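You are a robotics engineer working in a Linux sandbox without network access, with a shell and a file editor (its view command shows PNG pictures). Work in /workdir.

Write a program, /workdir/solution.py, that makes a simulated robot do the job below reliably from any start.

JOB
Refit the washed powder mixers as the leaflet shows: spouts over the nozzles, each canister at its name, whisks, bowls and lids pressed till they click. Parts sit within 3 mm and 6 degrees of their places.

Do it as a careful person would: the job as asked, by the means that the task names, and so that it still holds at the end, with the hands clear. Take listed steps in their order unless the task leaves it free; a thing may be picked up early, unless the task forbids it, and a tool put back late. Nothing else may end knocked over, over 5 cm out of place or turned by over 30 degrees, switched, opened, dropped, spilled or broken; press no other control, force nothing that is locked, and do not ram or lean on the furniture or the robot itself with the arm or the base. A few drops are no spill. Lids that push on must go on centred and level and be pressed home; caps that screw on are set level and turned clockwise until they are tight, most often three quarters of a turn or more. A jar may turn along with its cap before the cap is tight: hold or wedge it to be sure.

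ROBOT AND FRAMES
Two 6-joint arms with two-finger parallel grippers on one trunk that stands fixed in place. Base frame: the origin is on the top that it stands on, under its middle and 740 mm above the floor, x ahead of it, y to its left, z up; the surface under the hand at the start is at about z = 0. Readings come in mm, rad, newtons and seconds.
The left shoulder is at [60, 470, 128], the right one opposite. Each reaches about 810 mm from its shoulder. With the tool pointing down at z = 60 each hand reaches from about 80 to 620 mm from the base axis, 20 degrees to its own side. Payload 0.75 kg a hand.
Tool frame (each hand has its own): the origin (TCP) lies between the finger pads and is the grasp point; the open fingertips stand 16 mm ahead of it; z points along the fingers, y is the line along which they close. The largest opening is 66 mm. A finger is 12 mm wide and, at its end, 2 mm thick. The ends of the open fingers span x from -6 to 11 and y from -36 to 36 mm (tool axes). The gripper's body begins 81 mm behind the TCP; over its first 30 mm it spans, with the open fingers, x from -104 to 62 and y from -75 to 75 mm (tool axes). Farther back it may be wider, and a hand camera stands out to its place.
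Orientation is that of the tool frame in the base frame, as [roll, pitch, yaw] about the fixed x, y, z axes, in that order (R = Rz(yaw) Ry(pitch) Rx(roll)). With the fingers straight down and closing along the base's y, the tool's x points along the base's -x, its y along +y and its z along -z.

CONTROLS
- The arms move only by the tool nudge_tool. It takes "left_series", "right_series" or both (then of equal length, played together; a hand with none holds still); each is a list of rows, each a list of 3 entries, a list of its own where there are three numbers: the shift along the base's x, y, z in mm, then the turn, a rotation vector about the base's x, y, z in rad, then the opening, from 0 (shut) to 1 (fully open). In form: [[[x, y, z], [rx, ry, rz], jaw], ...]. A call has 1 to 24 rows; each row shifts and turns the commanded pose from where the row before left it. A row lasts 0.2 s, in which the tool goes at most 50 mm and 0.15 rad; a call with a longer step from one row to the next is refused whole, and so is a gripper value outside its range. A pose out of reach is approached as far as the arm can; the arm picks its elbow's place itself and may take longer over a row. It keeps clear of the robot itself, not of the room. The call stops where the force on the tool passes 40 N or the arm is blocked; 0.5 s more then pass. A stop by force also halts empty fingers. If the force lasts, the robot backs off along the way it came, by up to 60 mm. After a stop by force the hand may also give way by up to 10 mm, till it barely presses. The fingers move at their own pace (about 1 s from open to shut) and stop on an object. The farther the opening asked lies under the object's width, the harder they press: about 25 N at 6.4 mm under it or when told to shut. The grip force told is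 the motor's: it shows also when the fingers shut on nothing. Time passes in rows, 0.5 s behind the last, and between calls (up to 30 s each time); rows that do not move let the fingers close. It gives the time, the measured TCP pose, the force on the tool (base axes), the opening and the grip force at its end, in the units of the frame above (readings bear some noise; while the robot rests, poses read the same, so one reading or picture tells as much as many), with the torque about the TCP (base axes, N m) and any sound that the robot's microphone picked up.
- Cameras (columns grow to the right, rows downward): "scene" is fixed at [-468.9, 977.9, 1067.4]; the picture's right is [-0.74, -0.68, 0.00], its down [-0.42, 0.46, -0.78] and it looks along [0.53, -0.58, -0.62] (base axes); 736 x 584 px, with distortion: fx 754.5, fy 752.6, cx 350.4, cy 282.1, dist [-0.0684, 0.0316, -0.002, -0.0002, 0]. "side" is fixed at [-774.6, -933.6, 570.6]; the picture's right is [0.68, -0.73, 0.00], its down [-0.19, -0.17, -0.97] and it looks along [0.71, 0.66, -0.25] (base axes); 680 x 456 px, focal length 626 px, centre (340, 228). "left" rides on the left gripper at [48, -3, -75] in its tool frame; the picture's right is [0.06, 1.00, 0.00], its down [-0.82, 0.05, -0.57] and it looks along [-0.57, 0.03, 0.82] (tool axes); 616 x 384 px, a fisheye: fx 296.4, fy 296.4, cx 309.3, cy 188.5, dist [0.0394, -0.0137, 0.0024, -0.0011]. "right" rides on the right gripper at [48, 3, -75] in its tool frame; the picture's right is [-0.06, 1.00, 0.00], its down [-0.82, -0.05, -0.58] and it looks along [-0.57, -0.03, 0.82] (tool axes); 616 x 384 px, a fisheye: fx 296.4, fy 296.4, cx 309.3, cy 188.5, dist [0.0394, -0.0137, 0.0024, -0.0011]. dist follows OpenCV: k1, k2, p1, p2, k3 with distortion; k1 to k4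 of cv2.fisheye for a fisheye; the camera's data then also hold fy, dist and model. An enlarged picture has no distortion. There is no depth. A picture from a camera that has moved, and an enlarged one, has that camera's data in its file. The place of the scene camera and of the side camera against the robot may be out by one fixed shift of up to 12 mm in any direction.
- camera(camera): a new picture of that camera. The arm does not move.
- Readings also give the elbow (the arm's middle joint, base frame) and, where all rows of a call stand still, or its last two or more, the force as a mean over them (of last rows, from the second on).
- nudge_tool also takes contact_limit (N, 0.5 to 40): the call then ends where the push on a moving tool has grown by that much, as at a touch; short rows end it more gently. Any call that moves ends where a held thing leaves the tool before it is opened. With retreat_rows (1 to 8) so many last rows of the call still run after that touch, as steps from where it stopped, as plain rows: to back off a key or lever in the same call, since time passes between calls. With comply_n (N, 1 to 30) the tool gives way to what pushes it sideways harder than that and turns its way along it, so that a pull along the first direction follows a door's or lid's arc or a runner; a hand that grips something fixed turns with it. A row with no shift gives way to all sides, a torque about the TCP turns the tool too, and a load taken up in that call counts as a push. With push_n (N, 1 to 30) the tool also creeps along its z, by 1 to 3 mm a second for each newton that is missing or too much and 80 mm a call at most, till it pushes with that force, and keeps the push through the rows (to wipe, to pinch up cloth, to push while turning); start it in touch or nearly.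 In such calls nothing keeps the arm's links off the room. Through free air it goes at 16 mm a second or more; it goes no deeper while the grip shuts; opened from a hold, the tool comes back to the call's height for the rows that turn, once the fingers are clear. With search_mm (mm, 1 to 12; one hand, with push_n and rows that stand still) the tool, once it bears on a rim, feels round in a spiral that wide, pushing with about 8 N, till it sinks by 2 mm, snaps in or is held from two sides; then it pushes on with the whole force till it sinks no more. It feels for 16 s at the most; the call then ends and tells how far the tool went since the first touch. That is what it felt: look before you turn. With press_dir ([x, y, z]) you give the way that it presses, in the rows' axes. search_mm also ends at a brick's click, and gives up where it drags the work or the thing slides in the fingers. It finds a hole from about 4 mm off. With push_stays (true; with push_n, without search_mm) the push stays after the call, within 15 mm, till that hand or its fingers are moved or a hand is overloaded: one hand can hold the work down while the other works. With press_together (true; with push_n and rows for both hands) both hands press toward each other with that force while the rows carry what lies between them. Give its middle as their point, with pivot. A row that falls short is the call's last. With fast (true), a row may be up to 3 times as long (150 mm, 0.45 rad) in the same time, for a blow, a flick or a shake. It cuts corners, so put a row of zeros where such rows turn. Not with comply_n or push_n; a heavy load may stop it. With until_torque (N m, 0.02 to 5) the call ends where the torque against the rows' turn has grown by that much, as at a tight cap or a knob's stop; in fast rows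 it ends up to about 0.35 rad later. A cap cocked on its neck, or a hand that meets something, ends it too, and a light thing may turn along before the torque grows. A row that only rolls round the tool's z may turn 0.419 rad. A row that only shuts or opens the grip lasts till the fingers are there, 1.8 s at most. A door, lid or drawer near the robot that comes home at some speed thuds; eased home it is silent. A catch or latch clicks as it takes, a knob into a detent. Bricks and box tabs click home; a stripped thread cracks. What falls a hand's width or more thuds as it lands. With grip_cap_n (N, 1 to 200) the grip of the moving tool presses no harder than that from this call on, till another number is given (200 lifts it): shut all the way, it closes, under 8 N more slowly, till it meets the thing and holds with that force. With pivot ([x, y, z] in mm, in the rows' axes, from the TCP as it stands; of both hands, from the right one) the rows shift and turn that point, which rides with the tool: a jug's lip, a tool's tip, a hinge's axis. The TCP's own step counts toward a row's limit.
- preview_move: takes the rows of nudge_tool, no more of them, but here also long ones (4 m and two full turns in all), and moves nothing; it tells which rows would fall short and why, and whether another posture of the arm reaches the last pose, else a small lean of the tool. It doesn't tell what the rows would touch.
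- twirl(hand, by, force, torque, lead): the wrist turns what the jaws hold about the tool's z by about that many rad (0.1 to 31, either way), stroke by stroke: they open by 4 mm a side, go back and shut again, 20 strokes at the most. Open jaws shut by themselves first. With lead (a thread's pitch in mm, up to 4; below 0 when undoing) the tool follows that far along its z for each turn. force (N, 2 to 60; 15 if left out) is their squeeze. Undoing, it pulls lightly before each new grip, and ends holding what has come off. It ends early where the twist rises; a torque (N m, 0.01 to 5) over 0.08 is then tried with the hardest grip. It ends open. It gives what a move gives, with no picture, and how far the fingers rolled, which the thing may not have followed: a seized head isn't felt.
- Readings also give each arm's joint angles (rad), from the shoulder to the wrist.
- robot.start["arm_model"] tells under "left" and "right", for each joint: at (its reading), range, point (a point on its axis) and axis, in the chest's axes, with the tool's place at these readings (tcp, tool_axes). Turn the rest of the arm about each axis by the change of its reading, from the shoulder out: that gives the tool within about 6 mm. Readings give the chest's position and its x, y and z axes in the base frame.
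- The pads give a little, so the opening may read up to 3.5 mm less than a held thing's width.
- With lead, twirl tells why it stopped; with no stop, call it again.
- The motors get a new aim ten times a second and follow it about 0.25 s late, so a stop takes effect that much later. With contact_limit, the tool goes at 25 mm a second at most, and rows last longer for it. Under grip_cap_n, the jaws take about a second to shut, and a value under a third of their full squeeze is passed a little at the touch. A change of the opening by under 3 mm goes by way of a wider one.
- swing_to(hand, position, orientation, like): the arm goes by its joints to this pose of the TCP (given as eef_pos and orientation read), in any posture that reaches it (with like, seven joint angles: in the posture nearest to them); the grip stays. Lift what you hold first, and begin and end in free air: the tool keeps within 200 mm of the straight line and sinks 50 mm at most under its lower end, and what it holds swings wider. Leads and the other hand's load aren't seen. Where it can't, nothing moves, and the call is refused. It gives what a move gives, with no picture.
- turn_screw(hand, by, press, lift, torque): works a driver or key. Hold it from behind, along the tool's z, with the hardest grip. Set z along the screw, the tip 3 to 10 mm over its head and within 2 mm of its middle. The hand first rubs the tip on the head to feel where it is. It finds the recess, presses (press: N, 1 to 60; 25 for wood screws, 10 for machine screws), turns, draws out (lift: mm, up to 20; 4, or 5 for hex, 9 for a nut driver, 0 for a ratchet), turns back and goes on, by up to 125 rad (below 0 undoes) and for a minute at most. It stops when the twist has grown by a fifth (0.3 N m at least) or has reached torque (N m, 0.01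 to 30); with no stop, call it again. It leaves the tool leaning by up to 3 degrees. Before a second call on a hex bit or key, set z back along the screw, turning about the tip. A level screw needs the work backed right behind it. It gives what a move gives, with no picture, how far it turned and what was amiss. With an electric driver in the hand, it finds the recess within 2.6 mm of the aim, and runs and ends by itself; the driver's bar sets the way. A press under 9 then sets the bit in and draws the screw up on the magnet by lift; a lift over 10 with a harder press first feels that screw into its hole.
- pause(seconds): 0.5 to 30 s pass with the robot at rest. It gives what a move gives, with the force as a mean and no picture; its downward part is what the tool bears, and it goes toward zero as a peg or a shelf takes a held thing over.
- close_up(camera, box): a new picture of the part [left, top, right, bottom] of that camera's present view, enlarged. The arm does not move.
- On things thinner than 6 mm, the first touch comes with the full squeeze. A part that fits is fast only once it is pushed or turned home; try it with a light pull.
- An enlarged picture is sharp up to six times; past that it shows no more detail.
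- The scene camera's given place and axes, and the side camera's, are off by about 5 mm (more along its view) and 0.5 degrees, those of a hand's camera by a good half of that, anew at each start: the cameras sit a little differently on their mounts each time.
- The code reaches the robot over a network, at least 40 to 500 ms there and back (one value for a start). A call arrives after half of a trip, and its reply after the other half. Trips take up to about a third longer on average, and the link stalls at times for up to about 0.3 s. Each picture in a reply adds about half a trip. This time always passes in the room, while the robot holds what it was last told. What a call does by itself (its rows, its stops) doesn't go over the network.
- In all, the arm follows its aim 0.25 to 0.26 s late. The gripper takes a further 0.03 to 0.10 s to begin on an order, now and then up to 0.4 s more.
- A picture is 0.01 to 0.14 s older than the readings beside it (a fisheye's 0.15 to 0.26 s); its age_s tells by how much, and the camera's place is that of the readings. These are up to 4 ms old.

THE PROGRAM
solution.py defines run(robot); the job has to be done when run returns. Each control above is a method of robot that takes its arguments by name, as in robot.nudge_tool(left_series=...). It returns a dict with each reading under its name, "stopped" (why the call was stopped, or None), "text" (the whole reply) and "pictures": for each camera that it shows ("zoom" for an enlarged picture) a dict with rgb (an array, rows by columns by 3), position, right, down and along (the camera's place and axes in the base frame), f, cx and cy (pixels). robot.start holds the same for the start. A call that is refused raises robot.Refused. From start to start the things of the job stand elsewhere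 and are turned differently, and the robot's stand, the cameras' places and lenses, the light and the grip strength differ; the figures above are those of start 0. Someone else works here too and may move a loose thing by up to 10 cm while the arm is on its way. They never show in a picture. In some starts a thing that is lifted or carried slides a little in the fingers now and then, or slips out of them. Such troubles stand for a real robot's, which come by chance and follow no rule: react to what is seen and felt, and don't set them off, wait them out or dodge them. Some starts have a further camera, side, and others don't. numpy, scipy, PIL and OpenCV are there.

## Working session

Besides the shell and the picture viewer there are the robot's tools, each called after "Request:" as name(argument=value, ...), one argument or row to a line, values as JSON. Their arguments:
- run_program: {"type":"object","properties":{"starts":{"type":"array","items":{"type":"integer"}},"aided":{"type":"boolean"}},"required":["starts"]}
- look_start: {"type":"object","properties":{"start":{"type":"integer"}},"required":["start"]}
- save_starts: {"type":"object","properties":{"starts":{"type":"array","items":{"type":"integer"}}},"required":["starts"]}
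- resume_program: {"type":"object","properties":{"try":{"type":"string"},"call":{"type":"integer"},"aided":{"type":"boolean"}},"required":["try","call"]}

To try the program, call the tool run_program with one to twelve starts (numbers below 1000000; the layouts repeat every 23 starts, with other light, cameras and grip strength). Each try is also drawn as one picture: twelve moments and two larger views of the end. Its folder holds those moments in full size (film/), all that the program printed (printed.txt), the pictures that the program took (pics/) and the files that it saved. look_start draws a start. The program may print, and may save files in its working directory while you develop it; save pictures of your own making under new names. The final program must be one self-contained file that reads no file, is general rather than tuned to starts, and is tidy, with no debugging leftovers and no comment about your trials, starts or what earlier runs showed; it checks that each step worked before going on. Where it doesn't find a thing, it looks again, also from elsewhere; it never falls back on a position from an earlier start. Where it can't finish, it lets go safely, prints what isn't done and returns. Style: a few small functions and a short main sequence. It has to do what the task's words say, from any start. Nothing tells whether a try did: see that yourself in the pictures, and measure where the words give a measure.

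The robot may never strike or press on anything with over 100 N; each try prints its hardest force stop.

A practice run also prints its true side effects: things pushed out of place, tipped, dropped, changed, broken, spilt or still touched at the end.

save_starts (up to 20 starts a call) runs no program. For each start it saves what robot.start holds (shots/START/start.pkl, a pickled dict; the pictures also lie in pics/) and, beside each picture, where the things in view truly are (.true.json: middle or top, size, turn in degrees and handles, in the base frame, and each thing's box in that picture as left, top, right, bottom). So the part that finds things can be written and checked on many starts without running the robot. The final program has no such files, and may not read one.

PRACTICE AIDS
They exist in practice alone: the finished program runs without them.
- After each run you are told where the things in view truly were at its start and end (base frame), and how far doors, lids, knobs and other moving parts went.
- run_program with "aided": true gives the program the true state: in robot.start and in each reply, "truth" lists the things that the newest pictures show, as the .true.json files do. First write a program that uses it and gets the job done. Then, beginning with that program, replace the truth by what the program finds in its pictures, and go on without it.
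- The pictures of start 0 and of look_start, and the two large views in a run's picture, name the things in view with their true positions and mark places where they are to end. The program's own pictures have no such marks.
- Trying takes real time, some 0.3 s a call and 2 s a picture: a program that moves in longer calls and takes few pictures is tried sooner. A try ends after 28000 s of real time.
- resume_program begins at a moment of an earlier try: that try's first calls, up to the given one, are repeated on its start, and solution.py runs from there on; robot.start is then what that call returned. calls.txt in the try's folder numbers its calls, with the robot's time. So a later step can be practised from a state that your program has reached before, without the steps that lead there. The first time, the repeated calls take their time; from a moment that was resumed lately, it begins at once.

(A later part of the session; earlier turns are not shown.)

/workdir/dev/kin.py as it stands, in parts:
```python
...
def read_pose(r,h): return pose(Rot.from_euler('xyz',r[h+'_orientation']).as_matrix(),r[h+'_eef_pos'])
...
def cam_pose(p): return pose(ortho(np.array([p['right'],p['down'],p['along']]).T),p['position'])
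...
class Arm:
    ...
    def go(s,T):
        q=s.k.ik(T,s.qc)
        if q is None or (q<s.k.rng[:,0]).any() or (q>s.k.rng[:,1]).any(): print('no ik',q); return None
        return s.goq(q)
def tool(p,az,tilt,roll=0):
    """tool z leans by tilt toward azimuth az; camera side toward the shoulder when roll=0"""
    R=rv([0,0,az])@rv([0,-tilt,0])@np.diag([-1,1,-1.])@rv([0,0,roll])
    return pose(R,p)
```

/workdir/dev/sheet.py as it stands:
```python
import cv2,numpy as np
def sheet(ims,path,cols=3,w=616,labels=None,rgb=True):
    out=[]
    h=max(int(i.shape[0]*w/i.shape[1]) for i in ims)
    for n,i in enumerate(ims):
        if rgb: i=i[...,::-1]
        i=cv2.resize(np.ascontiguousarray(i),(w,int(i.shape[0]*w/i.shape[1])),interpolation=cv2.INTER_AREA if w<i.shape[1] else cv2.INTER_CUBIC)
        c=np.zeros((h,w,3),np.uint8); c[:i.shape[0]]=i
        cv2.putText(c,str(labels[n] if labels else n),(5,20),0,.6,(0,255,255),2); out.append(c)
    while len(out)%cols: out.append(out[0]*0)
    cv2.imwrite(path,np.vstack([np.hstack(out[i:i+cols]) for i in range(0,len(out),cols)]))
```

```bash
mkdir -p /workdir/dev/src; cd /workdir; cat > dev/src/a_geom.py <<'E'
"""Refit the two powder mixers.

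Every part is found by colour, measured by fitting its known shape to the
edges in a hand camera's picture, gripped, measured again in the fingers and
set in its place.  The machine itself is the gauge: its edges tell where the
hand truly is, whatever the motors read.  Lengths are in mm, angles in rad.
"""
import cv2
import numpy as np
from scipy.spatial.transform import Rotation

# ---------------------------------------------------------------- geometry

X, Y, Z = np.eye(3)
DEG = np.pi / 180
norm = np.linalg.norm


def unit(v):
    v = np.asarray(v, float)
    return v / np.maximum(norm(v, axis=-1, keepdims=True), 1e-12)


def rot(vector):
    return Rotation.from_rotvec(vector).as_matrix()


def rotvec(R):
    return Rotation.from_matrix(R).as_rotvec()


def pose(R=None, p=(0, 0, 0)):
    T = np.eye(4)
    T[:3, 3] = p
    if R is not None:
        T[:3, :3] = R
    return T


def flat(x, y, z=0.0, yaw=0.0):
    return pose(rot(Z * yaw), (x, y, z))


def inv(T):
    return pose(T[:3, :3].T, -T[:3, :3].T @ T[:3, 3])


def apply(T, points):
    return np.asarray(points, float) @ T[:3, :3].T + T[:3, 3]


def moved(T, step):
    """T shifted by step[:3] and turned about its own origin by step[3:], in its parent's axes."""
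    return pose(rot(step[3:]) @ T[:3, :3], T[:3, 3] + step[:3])


def shifted(T, shift):
    return pose(T[:3, :3], T[:3, 3] + shift)


def offset(A, B):
    """The step that moves B to A."""
    return np.r_[A[:3, 3] - B[:3, 3], rotvec(A[:3, :3] @ B[:3, :3].T)]


def from_axes(axes, origin):
    u, _, vt = np.linalg.svd(np.array(axes, float).T)
    return pose(u @ vt, origin)


def yaw_of(T):
    return np.arctan2(T[1, 0], T[0, 0])


def wrap(angle):
    return (angle + np.pi) % (2 * np.pi) - np.pi


def angle_between(a, b):
    return np.arctan2(norm(np.cross(a, b)), np.dot(a, b))


E
cat > dev/src/b_shape.py <<'E'
# ------------------------------------------------------------------ shapes

class Shape:
    """Triangles that hide things, and points along the edges that a picture can show.

    An edge row holds the point, its tangent, the normals of the two faces that meet there,
    whether they make a crease, and how truly the edge is modelled (mm).
    """

    def __init__(self, triangles, edges):
        self.triangles, self.edges = triangles, edges

    def __add__(self, other):
        return Shape(np.vstack([self.triangles, other.triangles]), np.vstack([self.edges, other.edges]))

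    def placed(self, T):
        edges = self.edges.copy()
        edges[:, :3] = apply(T, edges[:, :3])
        for i in (3, 6, 9):
            edges[:, i:i + 3] = edges[:, i:i + 3] @ T[:3, :3].T
        return Shape(apply(T, self.triangles), edges)

    def clear(self):
        return Shape(self.triangles[:0], self.edges)

    def edgeless(self):
        return Shape(self.triangles, self.edges[:0])

    def outline(self, eye):
        """The creases and silhouettes that face the eye."""
        e = self.edges
        a, b = (np.sum(e[:, i:i + 3] * (eye - e[:, :3]), 1) > 0 for i in (6, 9))
        return e[(a != b) | ((e[:, 12] > 0) & a)]


NOTHING = Shape(np.zeros((0, 3, 3)), np.zeros((0, 14)))


def solid(corners, quads, slack, spacing=2.37):
    """A shape from four-sided faces whose corners run counter-clockwise seen from outside."""
    corners, quads = np.array(corners, float), np.array(quads)
    c = corners[quads]
    normals = unit(np.cross(c[:, 2] - c[:, 0], c[:, 3] - c[:, 1]))
    sides = {}
    for normal, quad in zip(normals, quads):
        for i, j in zip(quad, np.roll(quad, -1)):
            sides.setdefault((min(i, j), max(i, j)), []).append(normal)
    edges = []
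    for (i, j), faces in sides.items():
        a, b = corners[i], corners[j]
        crease = len(faces) == 1 or faces[0] @ faces[1] < 0.85
        length = norm(b - a)
        if length > 0.1 and (crease or faces[0] @ faces[1] < 0.99999):
            count = int(length / spacing) + 1
            tail = np.r_[(b - a) / length, faces[0], faces[-1], crease, slack]
            edges += [np.r_[a + (b - a) * (k + 0.5) / count, tail] for k in range(count)]
    triangles = np.vstack([c[:, [0, 1, 2]], c[:, [0, 2, 3]]])
    area = norm(np.cross(triangles[:, 1] - triangles[:, 0], triangles[:, 2] - triangles[:, 0]), axis=1)
    return Shape(triangles[area > 1e-6], np.array(edges).reshape(-1, 14))


def loft(rings, slack, **more):
    """The skin over rings of equally many corners; a last ring like the first closes it."""
    rings = np.array(rings, float)
    closed = np.allclose(rings[0], rings[-1])
    m, n = len(rings) - closed, rings.shape[1]
    quads = [[i * n + k, i * n + (k + 1) % n, (i + 1) % m * n + (k + 1) % n, (i + 1) % m * n + k]
             for i in range(len(rings) - 1) for k in range(n)]
    return solid(rings[:m].reshape(-1, 3), quads, slack, **more)


def lathe(profile, slack=0.15, sides=40):
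    """A round shape from (radius, height) pairs that run up its outside."""
    a = np.arange(sides) * 2 * np.pi / sides
    return loft([np.c_[r * np.cos(a), r * np.sin(a), 0 * a + z] for r, z in profile], slack)


def rectangle(x0, x1, y0, y1, z):
    return [(x0, y0, z), (x1, y0, z), (x1, y1, z), (x0, y1, z)]


def block(corners, slack):
    return solid(corners, [[3, 2, 1, 0], [4, 5, 6, 7], [0, 1, 5, 4], [1, 2, 6, 5], [2, 3, 7, 6], [3, 0, 4, 7]], slack)


def box(x0, x1, y0, y1, z0, z1, slack=0.15):
    return block(rectangle(x0, x1, y0, y1, z0) + rectangle(x0, x1, y0, y1, z1), slack)


def walls(x0, x1, y0, y1, z0, z1, thick, slack=0.15):
    outer, inner = (x0, x1, y0, y1), (x0 + thick, x1 - thick, y0 + thick, y1 - thick)
    return loft([rectangle(*outer, z0), rectangle(*outer, z1), rectangle(*inner, z1), rectangle(*inner, z0)], slack)


def label(corners):
    return solid(corners, [[0, 1, 2, 3]], 0.1, spacing=1.53).clear()


def pipe(path, radius, slack=0.3):
    """A round pipe along (x, z) points."""
    path = np.array([(x, 0, z) for x, z in path], float)
    legs = unit(np.diff(path, axis=0))
    along = unit(np.vstack([legs[:1], legs[:-1] + legs[1:], legs[-1:]]))
    a = np.arange(16)[:, None] * np.pi / 8
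    return loft([p + radius * (np.cos(a) * Y + np.sin(a) * np.cross(t, Y)) for p, t in zip(path, along)], slack)


def hidden(points, triangles, margin=0.6):
    """Which points lie behind a triangle, both given from the eye."""
    normals = np.cross(triangles[:, 1] - triangles[:, 0], triangles[:, 2] - triangles[:, 0])
    facing = np.sum(normals * triangles[:, 0], 1) < 0
    triangles, normals = triangles[facing], normals[facing]
    rays = unit(points)
    inside = np.ones((len(points), len(triangles)), bool)
    for k in range(3):
        inside &= rays @ np.cross(triangles[:, k], triangles[:, (k + 1) % 3]).T <= 0
    i, j = np.nonzero(inside)
    depth = np.sum(normals[j] * triangles[j, 0], 1) / np.minimum(np.sum(normals[j] * rays[i], 1), -1e-9)
    covered = np.zeros(len(points), bool)
    covered[i[depth < norm(points[i], axis=1) - margin]] = True
    return covered


E
cat > dev/src/d_view.py <<'E'
# ------------------------------------------------------------------ vision

class View:
    """One picture, with its lens.  Points are given in the camera's own axes."""

    def __init__(self, picture):
        self.rgb = picture["rgb"]
        self.stated = from_axes([picture["right"], picture["down"], picture["along"]], picture["position"])
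        self.focal = np.array([picture["f"], picture.get("fy", picture["f"])])
        self.centre = np.array([picture["cx"], picture["cy"]]) - 0.5
        self.model, self.dist = picture.get("model"), picture.get("dist")
        self.size = np.array(self.rgb.shape[1::-1])
        self.tones = np.log(cv2.GaussianBlur(self.rgb.astype(np.float32), (0, 0), 0.8) + 12)

    def project(self, points):
        xy = points[..., :2] / np.maximum(points[..., 2:], 1e-3)
        r = np.maximum(norm(xy, axis=-1, keepdims=True), 1e-9)
        if self.model == "fisheye":
            a = np.arctan(r)
            xy = xy / r * a * np.polyval([*self.dist[::-1], 1], a * a)
        elif self.model:
            k1, k2, p1, p2, k3 = self.dist
            x, y, rr = xy[..., :1], xy[..., 1:], np.minimum(r * r, 1)
            xy = xy * np.polyval([k3, k2, k1, 1], rr) + np.concatenate(
                [2 * p1 * x * y + p2 * (rr + 2 * x * x), p1 * (rr + 2 * y * y) + 2 * p2 * x * y], -1)
        return xy * self.focal + self.centre

    def holds(self, pixels, border=3):
        return np.all((pixels > border) & (pixels < self.size - 1 - border), -1)


def sample(image, pixels):
    grid = pixels.reshape(-1, pixels.shape[-2], 2).astype(np.float32)
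    values = cv2.remap(image, grid[..., 0], grid[..., 1], cv2.INTER_LINEAR, borderMode=cv2.BORDER_REPLICATE)
    return values.reshape(pixels.shape[:-1] + image.shape[2:])


def seen_edges(view, shape, T, screens=NOTHING):
    """The edge rows of a shape at T that the picture shows, past the screens (both in camera axes)."""
    rows = shape.outline(inv(T)[:3, 3])
    points = apply(T, rows[:, :3])
    inside = (points[:, 2] > 10) & view.holds(view.project(points))
    rows, points = rows[inside], points[inside]
    return rows[~hidden(points, np.vstack([apply(T, shape.triangles), screens.triangles]))]


def traced(view, rows, T):
    """The edges' pixels and their unit normals in the picture."""
    points = apply(T, rows[:, :3])
    pixels = view.project(points)
    along = unit(view.project(points + 0.1 * rows[:, 3:6] @ T[:3, :3].T) - pixels)
    return pixels, along[:, ::-1] * [-1, 1]


def steps_across(view, pixels, normals, reach, keep=4):
    """The strongest steps of tone across each edge: where they lie along its normal, and their strength."""
    across = np.arange(-reach - 2, reach + 3)
    line = pixels[:, None] + across[:, None] * normals[:, None]
    side = (normals[:, ::-1] * [1, -1])[:, None]
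    profile = sum(sample(view.tones, line + k * side) for k in (-1.5, 0, 1.5)) / 3
    slope = norm(profile[:, 2:] - profile[:, :-2], axis=2)
    before, here, after = slope[:, :-2], slope[:, 1:-1], slope[:, 2:]
    peaks = np.where((here >= before) & (here > after), here, 0)
    places = across[2:-2] + 0.5 * (after - before) / np.maximum(2 * here - before - after, 1e-6)
    best = np.argsort(-peaks, axis=1)[:, :keep]
    return np.take_along_axis(places, best, 1), np.take_along_axis(peaks, best, 1)


def pixel_jacobian(view, rows, T, normals):
    """How a step of the pose (as for moved) carries each edge along its normal."""
    points = apply(T, rows[:, :3])
    pixels = view.project(points)
    slope = np.stack([np.sum((view.project(points + 0.01 * e) - pixels) * normals, 1) / 0.01 for e in (X, Y, Z)], 1)
    return np.hstack([slope, np.cross(points - T[:3, 3], slope)])


def best_shift(view, pixels, normals, weights, reach):
    """The shift of the whole outline in the picture that lays it best on edges of the same direction."""
    gx, gy = (cv2.Sobel(cv2.GaussianBlur(view.tones, (0, 0), 1.0), cv2.CV_32F, i, 1 - i, scale=0.25) for i in (1, 0))
    field = np.dstack([np.sum(gx * gx - gy * gy, 2), np.sum(2 * gx * gy, 2)])
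    field /= norm(field, axis=2, keepdims=True) + 0.01
    field = np.pad(cv2.GaussianBlur(field, (0, 0), 1.0), ((reach, reach), (reach, reach), (0, 0)))
    doubled = np.c_[normals[:, 0] ** 2 - normals[:, 1] ** 2, 2 * normals[:, 0] * normals[:, 1]] * weights[:, None]
    score = np.zeros((2 * reach + 1,) * 2, np.float32)
    for (u, v), d in list(zip(np.rint(pixels).astype(int), doubled.astype(np.float32)))[::1 + len(pixels) // 700]:
        score += field[v:v + 2 * reach + 1, u:u + 2 * reach + 1] @ d
    return np.array(np.unravel_index(score.argmax(), score.shape))[::-1] - reach


class Fit:
    """A shape's pose in a camera's axes, the weight of that finding, and how well the edges bore it out."""

    def __init__(self, T, weight=np.zeros((6, 6)), support=0.0, count=0):
        self.T, self.weight, self.support, self.count = T, weight, support, count


def fit_shape(view, shape, start, spread, screens=NOTHING, reach=0, stages=(10, 5, 3)):
    """Lay a shape on the picture's edges.  spread is the covariance of the start pose;
    with reach the outline is first sought that many pixels around."""
    prior, T = np.linalg.inv(spread), start
    for stage, span in enumerate(stages):
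        rows = seen_edges(view, shape, T, screens)
        if len(rows) < 12:
            return Fit(start)
        pixels, normals = traced(view, rows, T)
        if reach and stage == 0:
            shift = best_shift(view, pixels, normals, 1 / (0.3 + rows[:, 13]), reach)
            J = pixel_jacobian(view, rows, T, normals) / np.sqrt(len(rows) / 10)
            T = moved(T, np.linalg.solve(J.T @ J + prior, J.T @ (normals @ shift) / np.sqrt(len(rows) / 10)))
            pixels, normals = traced(view, rows, T)
        places, strength = steps_across(view, pixels, normals, span)
        trust = np.clip((strength - 0.03) / 0.12, 0, 1) * np.sqrt(strength / (strength[:, :1] + 1e-6))
        noise = np.hypot(0.45, rows[:, 13] * view.focal[0] / norm(apply(T, rows[:, :3]), axis=1))
        J = pixel_jacobian(view, rows, T, normals)
        for width in span * np.array([0.6, 0.45, 0.3, 0.2, 0.15]):
            miss = places - np.sum((view.project(apply(T, rows[:, :3])) - pixels) * normals, 1)[:, None]
            scale = np.hypot(width, 1.5 * noise)[:, None]
            votes = trust * np.exp(-0.5 * (miss / scale) ** 2)
            pick = votes.argmax(1)[:, None]
            vote, miss = (np.take_along_axis(a, pick, 1)[:, 0] for a in (votes, miss))
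            w = vote / (6 * (noise ** 2 + 0.3 * width ** 2))
            weight = J.T @ (J * w[:, None])
            T = moved(T, np.linalg.solve(weight + prior, J.T @ (w * miss) - prior @ offset(T, start)))
    fit = Fit(T, weight, np.average(vote, weights=1 / (0.3 + rows[:, 13])), len(rows))
    fit.rows, fit.vote, fit.miss, fit.normals, fit.w = rows, vote, miss, normals, w
    return fit


E
cat > dev/build.py <<'E'
import glob,sys
src=''.join(open(f).read() for f in sorted(glob.glob('/workdir/dev/src/*.py')))
open('/workdir/dev/sol.py','w').write(src.rstrip()+'\n')
if len(sys.argv)>1:
    tail='' if sys.argv[1]=='final' else '\n\n'+''.join(open(f'/workdir/dev/{n}.py').read() for n in sys.argv[1:])
    open('/workdir/solution.py','w').write(src.rstrip()+'\n'+tail)
E
cat > dev/tools.py <<'E'
import sys,pickle; sys.path.insert(0,'/workdir/dev')
from sol import *; from sheet import sheet
np.set_printoptions(precision=2,suppress=True,linewidth=170)
def draw(view,fit,scale=2,img=None):
    im=cv2.resize(view.rgb,None,fx=scale,fy=scale,interpolation=cv2.INTER_CUBIC) if img is None else img
    if img is None: im=(255*(im/255.)**.7).astype(np.uint8)
    if fit.count:
        px=view.project(apply(fit.T,fit.rows[:,:3]))
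        for p,v in zip(px,fit.vote):
            cv2.circle(im,tuple(np.rint(((p+.5)*scale-.5)*8).astype(int)),8,(0,255,0) if v>.5 else (255,255,0) if v>.15 else (255,0,255),-1,cv2.LINE_AA,3)
    return im
def wire(view,shape,T,scale=2,img=None,col=(0,255,255),screens=NOTHING):
    im=cv2.resize(view.rgb,None,fx=scale,fy=scale,interpolation=cv2.INTER_CUBIC) if img is None else img
    rows=seen_edges(view,shape,T,screens)
    for p in view.project(apply(T,rows[:,:3])): cv2.circle(im,tuple(np.rint(((p+.5)*scale-.5)*8).astype(int)),8,col,-1,cv2.LINE_AA,3)
    return im
def spread(mm,deg): return np.diag(np.r_[[mm]*3,[deg*DEG]*3]**2)
def fit_dims(build,P,free,views,Ts,screens=None,iters=4,spreads=None,stages=(6,3),sig=1.5):
    """joint fit of dimensions and poses"""
    P=dict(P); Ts=list(Ts); P0=dict(P)
    for it in range(iters):
        S=build(**P); S.edges=np.c_[S.edges,np.arange(len(S.edges))]
        dS=[(build(**{**P,k:P[k]+1e-4}).edges[:,:3]-S.edges[:,:3])/1e-4 for k in free]
        H=np.eye(len(free))/sig**2; g=np.array([P0[k]-P[k] for k in free])/sig**2; fits=[]
        for i,v in enumerate(views):
            sp=spreads[i] if spreads else spread(5,3)
            f=fit_shape(v,S,Ts[i],sp,screens[i] if screens else NOTHING,stages=stages); fits.append(f); Ts[i]=f.T
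            if not f.count: continue
            J=pixel_jacobian(v,f.rows,f.T,f.normals); idx=f.rows[:,14].astype(int)
            K=np.stack([np.sum(J[:,:3]*(d[idx]@f.T[:3,:3].T),1) for d in dS],1)
            A=J.T@(J*f.w[:,None])+np.linalg.inv(sp); B=J.T@(K*f.w[:,None])
            H+=K.T@(K*f.w[:,None])-B.T@np.linalg.solve(A,B); g+=K.T@(f.w*f.miss)-B.T@np.linalg.solve(A,J.T@(f.w*f.miss))
        d=np.linalg.solve(H,g)
        for k,x in zip(free,d): P[k]+=x
    sd=np.sqrt(np.diag(np.linalg.inv(H)))
    print('  '.join(f'{k}={P[k]:.2f}({s:.2f})' for k,s in zip(free,sd))); print('support',[round(f.support,2) for f in fits])
    return P,Ts,fits
E
cat > dev/dims_machine.py <<'E'
from tools import *
def build(by=55,deck=52,boss=61,br=15,bch=1,bcz=1,sh=73,sr=3,dx0=-33,hw=100,tx0=40,tx1=165,top=138,brx=-67,brw=80,brz=33,brt=3,hx=-52,hr=8.5,
          b0=44,b1=163,bw=33,bt=3,bz=145,l0=92,l1=113,lw=23.3,f0=119,f1=133,fw=31,r0=76,r1=116,rw=20,px0=-35,px1=167,pw=117,pz=2):
    S=box(dx0,tx0,-hw,hw,0,deck,.7)+box(tx0,tx1,-hw,hw,0,top,.7)+box(brx,dx0,-brw,brw,brz-brt,brz,.2)+box(px0,px1,-pw,pw,0,pz,.5)
    S+=label([(tx0,rw,r0),(tx0,-rw,r0),(tx0,-rw,r1),(tx0,rw,r1)])
    for y in (by,-by):
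        S+=lathe([(br,deck),(br,boss-bcz),(br-bch,boss),(0,boss)],.3).placed(flat(0,y))
        S+=lathe([(sr,boss),(sr,sh-1),(sr-1,sh),(0,sh)],.3,16).placed(flat(0,y))
        S+=lathe([(hr+.01,brz),(hr,brz)],.15).clear().placed(flat(hx,y))
        S+=walls(b0,b1,y-bw,y+bw,top,bz,bt,.25)
        S+=label(rectangle(l0,l1,y-lw,y+lw,top))
        S+=label([(tx0,y+fw,f0),(tx0,y-fw,f0),(tx0,y-fw,f1),(tx0,y+fw,f1)])
    return S
if __name__=='__main__':
    import inspect
    P={k:v.default for k,v in inspect.signature(build).parameters.items()}
    L=pickle.load(open('runs/005_start0/log.pkl','rb')); ids,C,M=pickle.load(open('dev/ba0.pkl','rb'))
    views=[View(L[i]['zoom']) for i in ids]; Ts=[inv(flat(0,0,61)@c) for c in C]
    free=[k for k in P if k not in('by','deck')]
    P,Ts,fits=fit_dims(build,P,free,views,Ts,iters=6)
    sheet([draw(v,f) for v,f in zip(views,fits)][:6:1][0:6][::1][:6],'pics/a.png',cols=3,w=660)
    pickle.dump((P,Ts),open('dev/machine0.pkl','wb'))
E
python3 dev/build.py; cd /workdir; PYTHONPATH=dev python3 dev/dims_machine.py
```

```text
Traceback (most recent call last):
  File "/workdir/dev/dims_machine.py", line 1, in <module>
    from tools import *
  File "/workdir/dev/tools.py", line 2, in <module>
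    from sol import *; from sheet import sheet
    ^^^^^^^^^^^^^^^^^
  File "/workdir/dev/sol.py", line 8, in <module>
    import cv2
ModuleNotFoundError: No module named 'cv2'
```

View /workdir/pics/a.png

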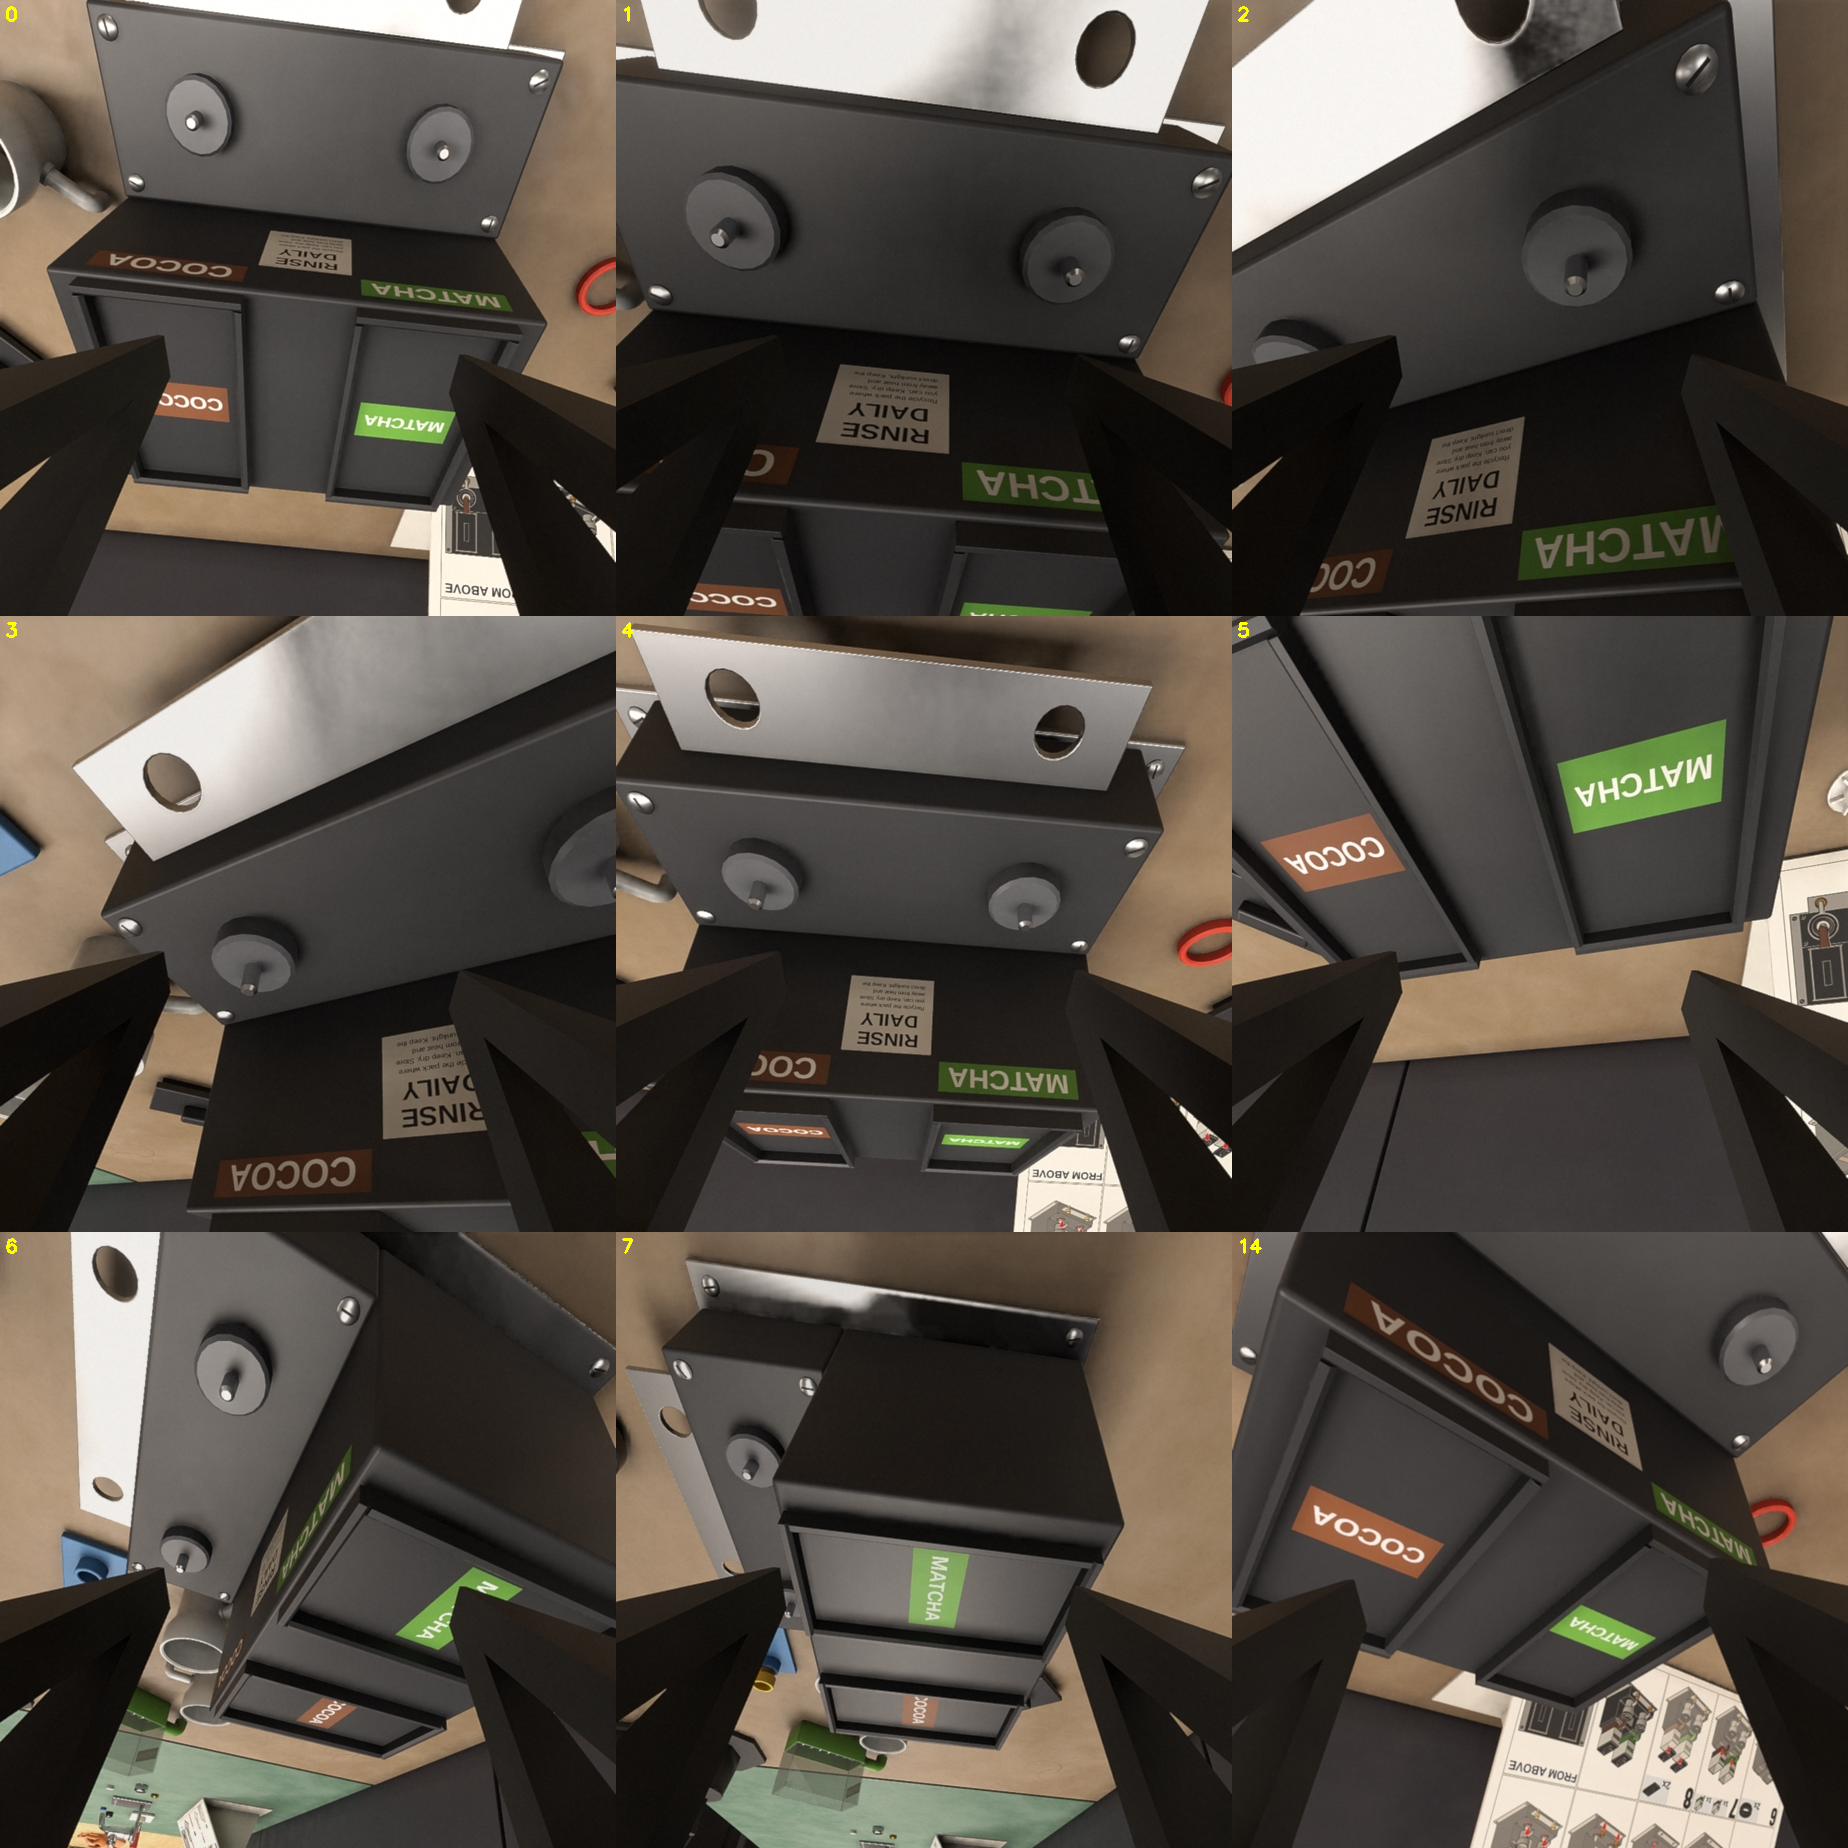

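```bash
cd /workdir; time python3 dev/dims_machine.py
```

```text
boss=62.65(0.11)  br=14.80(0.03)  bch=1.28(0.05)  bcz=2.01(0.12)  sh=73.44(0.12)  sr=2.93(0.04)  dx0=-34.18(0.05)  hw=99.16(0.06)  tx0=39.62(0.05)  tx1=165.14(0.19)  top=137.69(0.09)  brx=-67.91(0.06)  brw=79.75(0.07)  brz=33.27(0.10)  brt=3.76(0.16)  hx=-52.10(0.05)  hr=8.37(0.02)  b0=42.12(0.07)  b1=161.47(0.10)  bw=32.63(0.03)  bt=2.72(0.04)  bz=145.55(0.10)  l0=90.95(0.08)  l1=113.30(0.08)  lw=23.14(0.04)  f0=118.55(0.09)  f1=132.68(0.09)  fw=31.10(0.04)  r0=75.32(0.11)  r1=115.88(0.10)  rw=20.25(0.04)  px0=-35.36(0.10)  px1=168.30(0.32)  pw=117.58(0.08)  pz=0.51(0.23)
support [np.float64(0.7), np.float64(0.73), np.float64(0.75), np.float64(0.81), np.float64(0.74), np.float64(0.7), np.float64(0.74), np.float64(0.7), np.float64(0.74)]
real	0m19.365s
user	0m21.685s
sys	0m0.518s
```

```bash
cd /workdir; cat > /tmp/t.py <<'E'
import sys; sys.path.insert(0,'dev')
from dims_machine import *
L=pickle.load(open('runs/005_start0/log.pkl','rb')); ids,C,M=pickle.load(open('dev/ba0.pkl','rb'))
P,Ts=pickle.load(open('dev/machine0.pkl','rb')); S=build(**P)
ims=[]
for k in (4,7):
    v=View(L[ids[k]]['zoom']); f=fit_shape(v,S,Ts[k],spread(5,3)); ims.append(draw(v,f))
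sheet(ims,'pics/a.png',cols=2,w=1000)
E
python3 /tmp/t.py
```

```text
(no output)
```

View /workdir/pics/a.png

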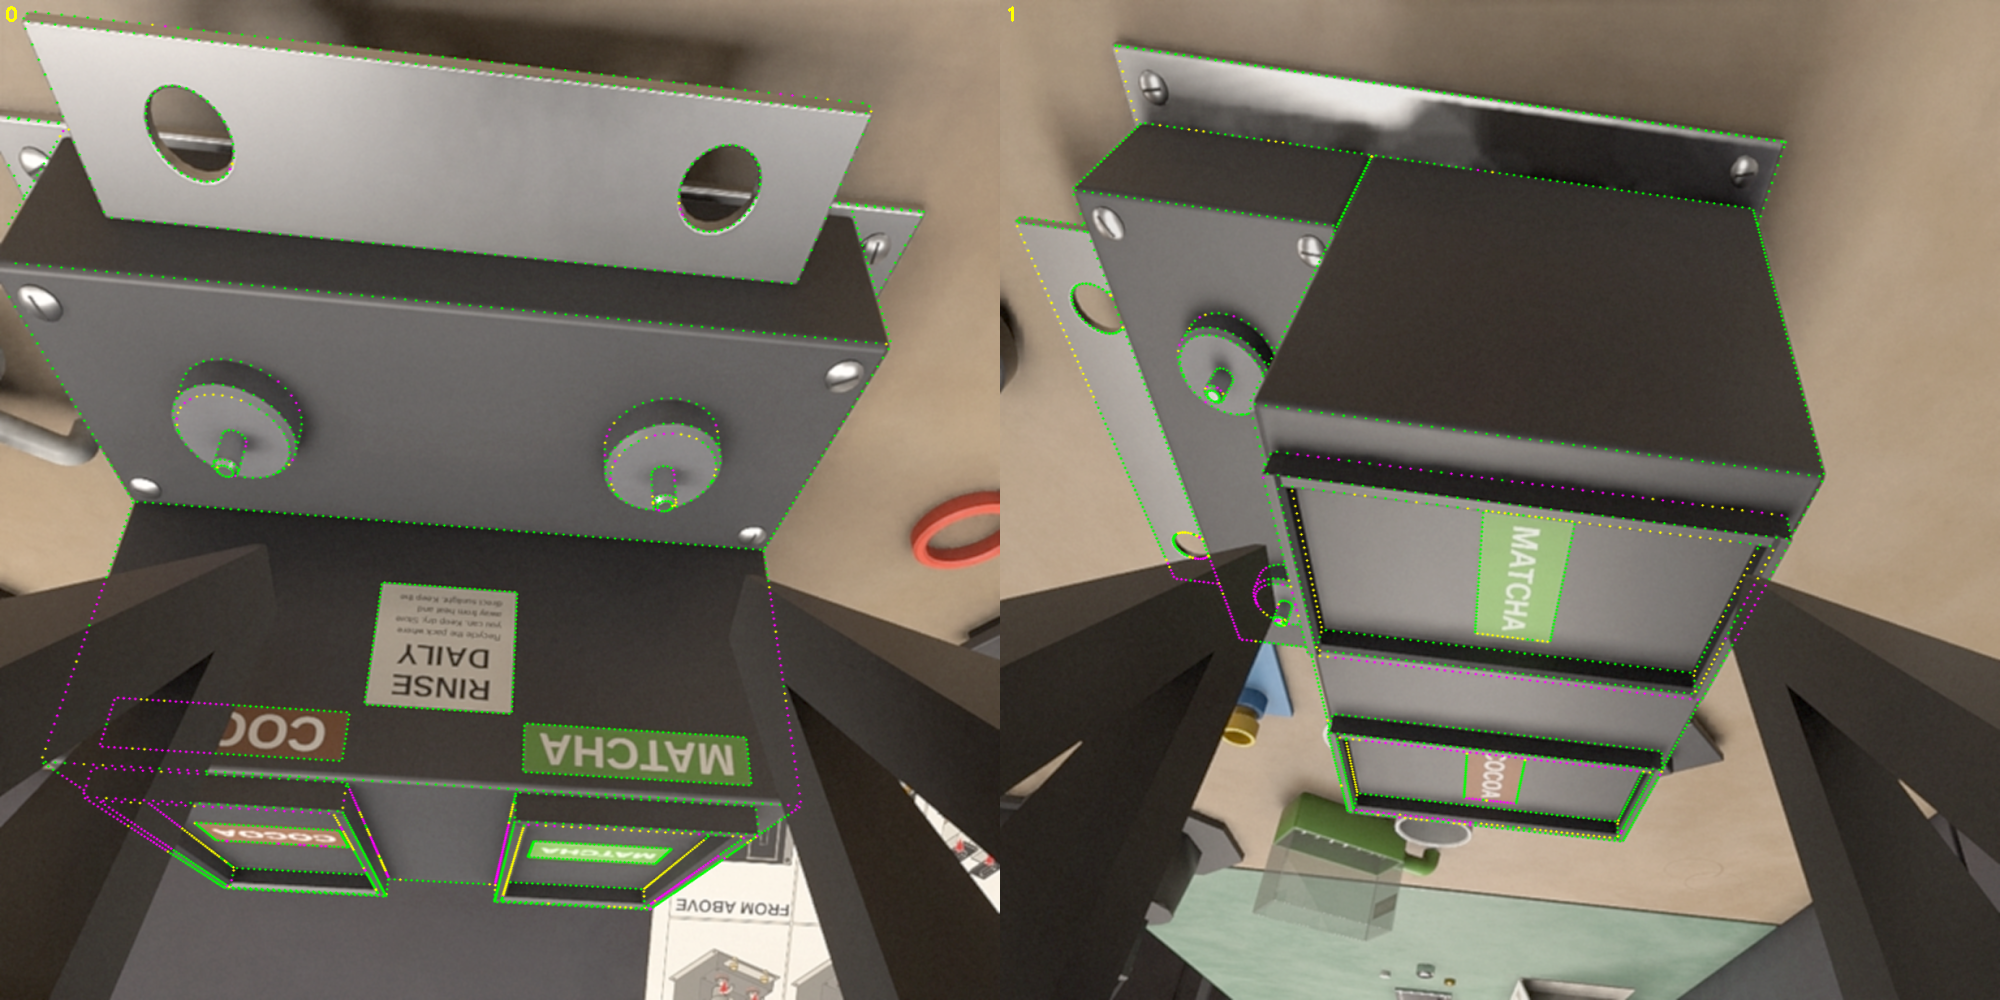

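```bash
cd /workdir; python3 - <<'E'
import re
s=open('dev/src/d_view.py').read()
s=s.replace("self.tones = np.log(cv2.GaussianBlur(self.rgb.astype(np.float32), (0, 0), 0.8) + 12)","self.tones = cv2.GaussianBlur(self.rgb.astype(np.float32), (0, 0), 0.8) + 12")
s=s.replace("""    peaks = np.where((here >= before) & (here > after), here, 0)
""","""    peaks = np.where((here >= before) & (here > after), here / profile[:, 2:-2].mean(2), 0)
""")
s=s.replace("cv2.GaussianBlur(view.tones, (0, 0), 1.0), cv2.CV_32F","np.log(cv2.GaussianBlur(view.tones, (0, 0), 1.0)), cv2.CV_32F")
open('dev/src/d_view.py','w').write(s)
E
python3 dev/build.py
cat > dev/allmach.py <<'E'
from dims_machine import *
P,_=pickle.load(open('dev/machine0.pkl','rb')); S=build(**P); out={}
for s in range(23):
    st=pickle.load(open(f'shots/{s}/start.pkl','rb')); res=[]
    for c in ('scene','side'):
        v=View(st['pictures'][c]); C=inv(v.stated); R=np.kron(np.eye(2),C[:3,:3])
        sp=R@np.diag(np.array([60,60,4,.01,.01,.1])**2)@R.T
        f=max((fit_shape(v,S,C@flat(300,0,0,a*DEG),sp,reach=60,stages=(4,3)) for a in (-10,0,10)),key=lambda f:f.support)
        W=v.stated@f.T; res.append(np.r_[W[:3,3],yaw_of(W)/DEG,f.support])
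    print(s,*res); out[s]=res
pickle.dump(out,open('dev/allmach.pkl','wb'))
E
python3 dev/allmach.py
cat > solution.py <<'E'
import sys; sys.path.insert(0,'/workdir/dev')
from kin import *
import sol
def run(robot):
    L=Arm(robot,'left'); R=Arm(robot,'right'); log=[]; d=np.radians
    def shot(a,p,size,tag):
        full=robot.camera(camera=a.h)['pictures'][a.h] if a.h not in keep else keep[a.h]
        keep[a.h]=full; v=sol.View(full)
        C=read_pose(a.r,a.h)@inv(read_pose(robot.start,a.h))@cam_pose(robot.start['pictures'][a.h])
        c=sol.apply(inv(C),p); u=v.project(c); w=max(52,size*296/np.linalg.norm(c))
        u=np.clip(u,w,[616-w,384-w])
        z=robot.close_up(camera=a.h,box=[int(u[0]-w),int(u[1]-w),int(u[0]+w),int(u[1]+w)])
        log.append(dict(tag=tag,h=a.h,r={k:v for k,v in a.r.items() if k!='pictures'},qc=a.qc.copy(),zoom=z['pictures']['zoom']))
    keep={}
    def look(a,p,az,el,dist,size,tag):
        # el: view angle from the vertical
        T=tool([0,0,0],d(az),d(el-35)); view=T[:3,:3]@np.array([-.3,0,.95]) ; T[:3,3]=np.array(p)-dist*view-T[:3,:3]@[48,0,-75]
        if a.go(T): shot(a,np.array(p,float),size,tag)
    L.go(tool([300,470,330],0,0)); R.go(tool([300,-470,330],0,0))
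    for tag,p,size in [('seal',(393,256,5),30),('trap',(176,75,10),40),('whisk',(523,226,13),30),('lid',(465,366,14),70),('can',(352,473,50),100),('bowl',(366,-252,31),60),('nozzle',(77,-49,17),30),('stand',(246,-160,20),60),('mach',(300,100,40),70),('mach',(300,0,40),70),('mach',(400,0,140),70)]:
        for c in ('scene','side'):
            v=sol.View(robot.start['pictures'][c]); q=sol.apply(inv(v.stated),p); u=v.project(q); w=max(50,size*v.focal[0]/q[2])
            z=robot.close_up(camera=c,box=[int(max(0,u[0]-w)),int(u[1]-w*.7),int(u[0]+w),int(u[1]+w*.7)]); log.append(dict(tag=tag,h=c,zoom=z['pictures']['zoom']))
    for p,size,tag,views in [((393,256,5),36,'seal',[(-30,20,140),(-30,60,170),(-80,45,150)]),((523,226,13),30,'whisk',[(-10,25,150),(-20,60,170),(-60,50,150)]),((465,366,14),75,'lid',[(-20,25,170),(-10,65,200),(-70,55,190),(30,50,190)]),((352,473,50),110,'can',[(0,15,220),(0,55,220),(-60,45,220),(50,45,220)]),((176,75,10),45,'trap',[(-70,20,150),(-70,62,170),(-30,45,150)])]:
        for az,el,dist in views: look(L,p,az,el,dist,size,tag)
        T=L.cmd.copy(); T[2,3]=230; L.go(T)
    L.go(tool([300,400,300],0,0))
    for p,size,tag,views in [((366,-252,31),65,'bowl',[(30,20,180),(30,62,190),(80,55,190),(-30,50,190),(110,45,190)]),((77,-49,17),28,'nozzle',[(90,20,150),(90,62,170),(120,45,150)]),((246,-160,15),60,'stand',[(60,25,150),(60,55,170)])]:
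        T=tool([p[0]-30,p[1]-60,230],d(views[0][0]),0); R.go(T)
        for az,el,dist in views: look(R,p,az,el,dist,size,tag)
        T=R.cmd.copy(); T[2,3]=230; R.go(T)
    pickle.dump(log,open('log.pkl','wb'))
E
```

```text
0 [314.99  65.31  -7.32   0.5    0.48] [316.67  60.31  -3.5    0.29   0.69]
1 [302.26 -44.    -9.27  -0.09   0.69] [311.9  -55.93   4.01   0.11   0.55]
2 [257.23  43.2    0.55   0.21   0.51] [258.72  35.88   3.76   0.19   0.59]
3 [322.33 -13.1   -4.21   0.08   0.65] [314.48  10.62  -7.13   0.33   0.69]
4 [253.74  28.56  -3.04  -0.56   0.7 ] [259.92  40.35   0.67  -0.17   0.68]
5 [311.12  -0.2   -7.81   0.24   0.75] [310.6   -6.76  -6.5   -0.13   0.77]
6 [299.79  41.88 -18.08  -0.37   0.69] [313.16  30.34  -1.36   0.29   0.59]
7 [276.67  44.09  10.96   0.2    0.72] [275.63  46.42   3.57  -0.51   0.57]
8 [316.17   3.25  -1.4    0.39   0.49] [316.19   0.99  -1.37  -0.06   0.77]
9 [324.   -11.85   6.05   0.1    0.75] [315.69   1.23  -1.48  -0.05   0.73]
10 [273.91 -56.28   0.94   0.33   0.73] [266.18 -61.96  -0.52  -0.32   0.72]
11 [312.68  -5.62   1.94   0.22   0.73] [326.34  -3.76  -8.02  -0.14   0.69]
12 [320.95  42.46   3.91   0.04   0.52] [319.32  41.49  -5.35  -0.32   0.65]
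13 [264.    45.01   6.42   0.31   0.48] [280.92  27.46  19.73  -0.96   0.45]
14 [243.51  39.87  -5.03   0.57   0.66] [265.69  48.16  -0.09   0.01   0.75]
15 [264.06 -42.25  -7.95   0.47   0.76] [255.56 -53.21   1.85  -0.12   0.71]
16 [313.11  49.1    4.01   0.39   0.52] [309.37  40.29   0.94  -0.41   0.71]
17 [257.63 -47.37  -4.3    0.42   0.78] [253.79 -53.54  -4.08   0.29   0.7 ]
18 [305.76   6.73  -1.92   0.26   0.5 ] [321.15 -11.85   3.41   0.05   0.74]
19 [322.64   5.65  -0.49  -0.45   0.78] [309.2    1.53   4.96  -0.38   0.75]
20 [260.64  40.01   8.49   0.03   0.56] [267.11  59.95  -5.16   0.22   0.71]
21 [262.62  65.96 -16.67   0.11   0.74] [258.93  47.17  -7.64  -0.29   0.7 ]
22 [252.55  23.05  -5.52  -0.2    0.56] [263.16   1.59 -17.93  -0.56   0.59]
```

Request:
run_program(
  starts=[0],
)

```text
start 0: the program ran to its end; ended at 123 s after 92 calls; force stops 0; side effects: none; picture: runs/006_start0/film.png
truly, at the start (base frame, mm): bowl seal middle [393.0, 256.0, 5.0], turned -44.0 degrees; drink nozzle middle [77.0, -49.0, 17.0], turned -94.0 degrees; steam trap middle [176.0, 75.0, 10.0], turned 144.0 degrees; matcha canister middle [310.0, -399.0, 50.0], turned 59.0 degrees; bowl seal middle [230.0, 326.0, 5.0], turned -166.0 degrees; drink nozzle middle [246.0, -175.0, 25.0], turned -91.0 degrees; steam trap middle [56.0, 228.0, 10.0], turned 138.0 degrees; cocoa canister middle [352.0, 473.0, 50.0], turned 10.0 degrees; whisk wheel middle [246.0, 227.0, 13.0], turned 52.0 degrees; mixer bowl middle [351.0, -116.0, 31.0], turned 145.0 degrees; canister lid middle [523.0, -195.0, 14.0], turned 130.0 degrees; whisk wheel middle [523.0, 226.0, 13.0], turned 165.0 degrees; mixer bowl middle [366.0, -252.0, 31.0], turned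 -87.0 degrees; canister lid middle [465.0, 366.0, 14.0], turned -19.0 degrees; nozzle stand middle [246.0, -148.0, 11.0], turned -91.0 degrees
truly, at the end (base frame, mm): bowl seal middle [393.0, 256.0, 5.0], turned -44.0 degrees; drink nozzle middle [77.0, -49.0, 17.0], turned -94.0 degrees; steam trap middle [176.0, 75.0, 10.0], turned 144.0 degrees; matcha canister middle [310.0, -399.0, 50.0], turned 59.0 degrees; bowl seal middle [230.0, 326.0, 5.0], turned -166.0 degrees; drink nozzle middle [246.0, -175.0, 25.0], turned -91.0 degrees; steam trap middle [56.0, 228.0, 10.0], turned 138.0 degrees; cocoa canister middle [352.0, 473.0, 50.0], turned 10.0 degrees; whisk wheel middle [246.0, 227.0, 13.0], turned 52.0 degrees; mixer bowl middle [351.0, -116.0, 31.0], turned 145.0 degrees; canister lid middle [523.0, -195.0, 14.0], turned 130.0 degrees; whisk wheel middle [523.0, 226.0, 13.0], turned 165.0 degrees; mixer bowl middle [366.0, -252.0, 31.0], turned -87.0 degrees; canister lid middle [465.0, 366.0, 14.0], turned -19.0 degrees; nozzle stand middle [246.0, -148.0, 11.0], turned -91.0 degrees; mixer leaflet middle [663.0, 390.0, 133.0], turned -89.0 degrees
```

```bash
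cd /workdir; grep -c . runs/006_start0/printed.txt; cat runs/006_start0/printed.txt | head; python3 - <<'E'
import sys; sys.path.insert(0,'dev')
from sheet import *; import pickle
L=pickle.load(open('runs/006_start0/log.pkl','rb'))
print([(i,l['tag'],l['h']) for i,l in enumerate(L)])
g=lambda im:(255*(im/255.)**.7).astype(np.uint8)
ids=[1,3,5,7,9,11,13,15,17,19,21,8]
sheet([g(L[i]['zoom']['rgb']) for i in ids],'pics/a.png',labels=ids,cols=4,w=480)
ids=list(range(22,len(L)))
sheet([g(L[i]['zoom']['rgb']) for i in ids],'pics/b.png',labels=ids,cols=6,w=333)
E
```

```text
0
[(0, 'seal', 'scene'), (1, 'seal', 'side'), (2, 'trap', 'scene'), (3, 'trap', 'side'), (4, 'whisk', 'scene'), (5, 'whisk', 'side'), (6, 'lid', 'scene'), (7, 'lid', 'side'), (8, 'can', 'scene'), (9, 'can', 'side'), (10, 'bowl', 'scene'), (11, 'bowl', 'side'), (12, 'nozzle', 'scene'), (13, 'nozzle', 'side'), (14, 'stand', 'scene'), (15, 'stand', 'side'), (16, 'mach', 'scene'), (17, 'mach', 'side'), (18, 'mach', 'scene'), (19, 'mach', 'side'), (20, 'mach', 'scene'), (21, 'mach', 'side'), (22, 'seal', 'left'), (23, 'seal', 'left'), (24, 'seal', 'left'), (25, 'whisk', 'left'), (26, 'whisk', 'left'), (27, 'whisk', 'left'), (28, 'lid', 'left'), (29, 'lid', 'left'), (30, 'lid', 'left'), (31, 'lid', 'left'), (32, 'can', 'left'), (33, 'can', 'left'), (34, 'can', 'left'), (35, 'can', 'left'), (36, 'trap', 'left'), (37, 'trap', 'left'), (38, 'trap', 'left'), (39, 'bowl', 'right'), (40, 'bowl', 'right'), (41, 'bowl', 'right'), (42, 'bowl', 'right'), (43, 'bowl', 'right'), (44, 'nozzle', 'right'), (45, 'nozzle', 'right'), (46, 'nozzle', 'right'), (47, 'stand', 'right'), (48, 'stand', 'right')]
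```

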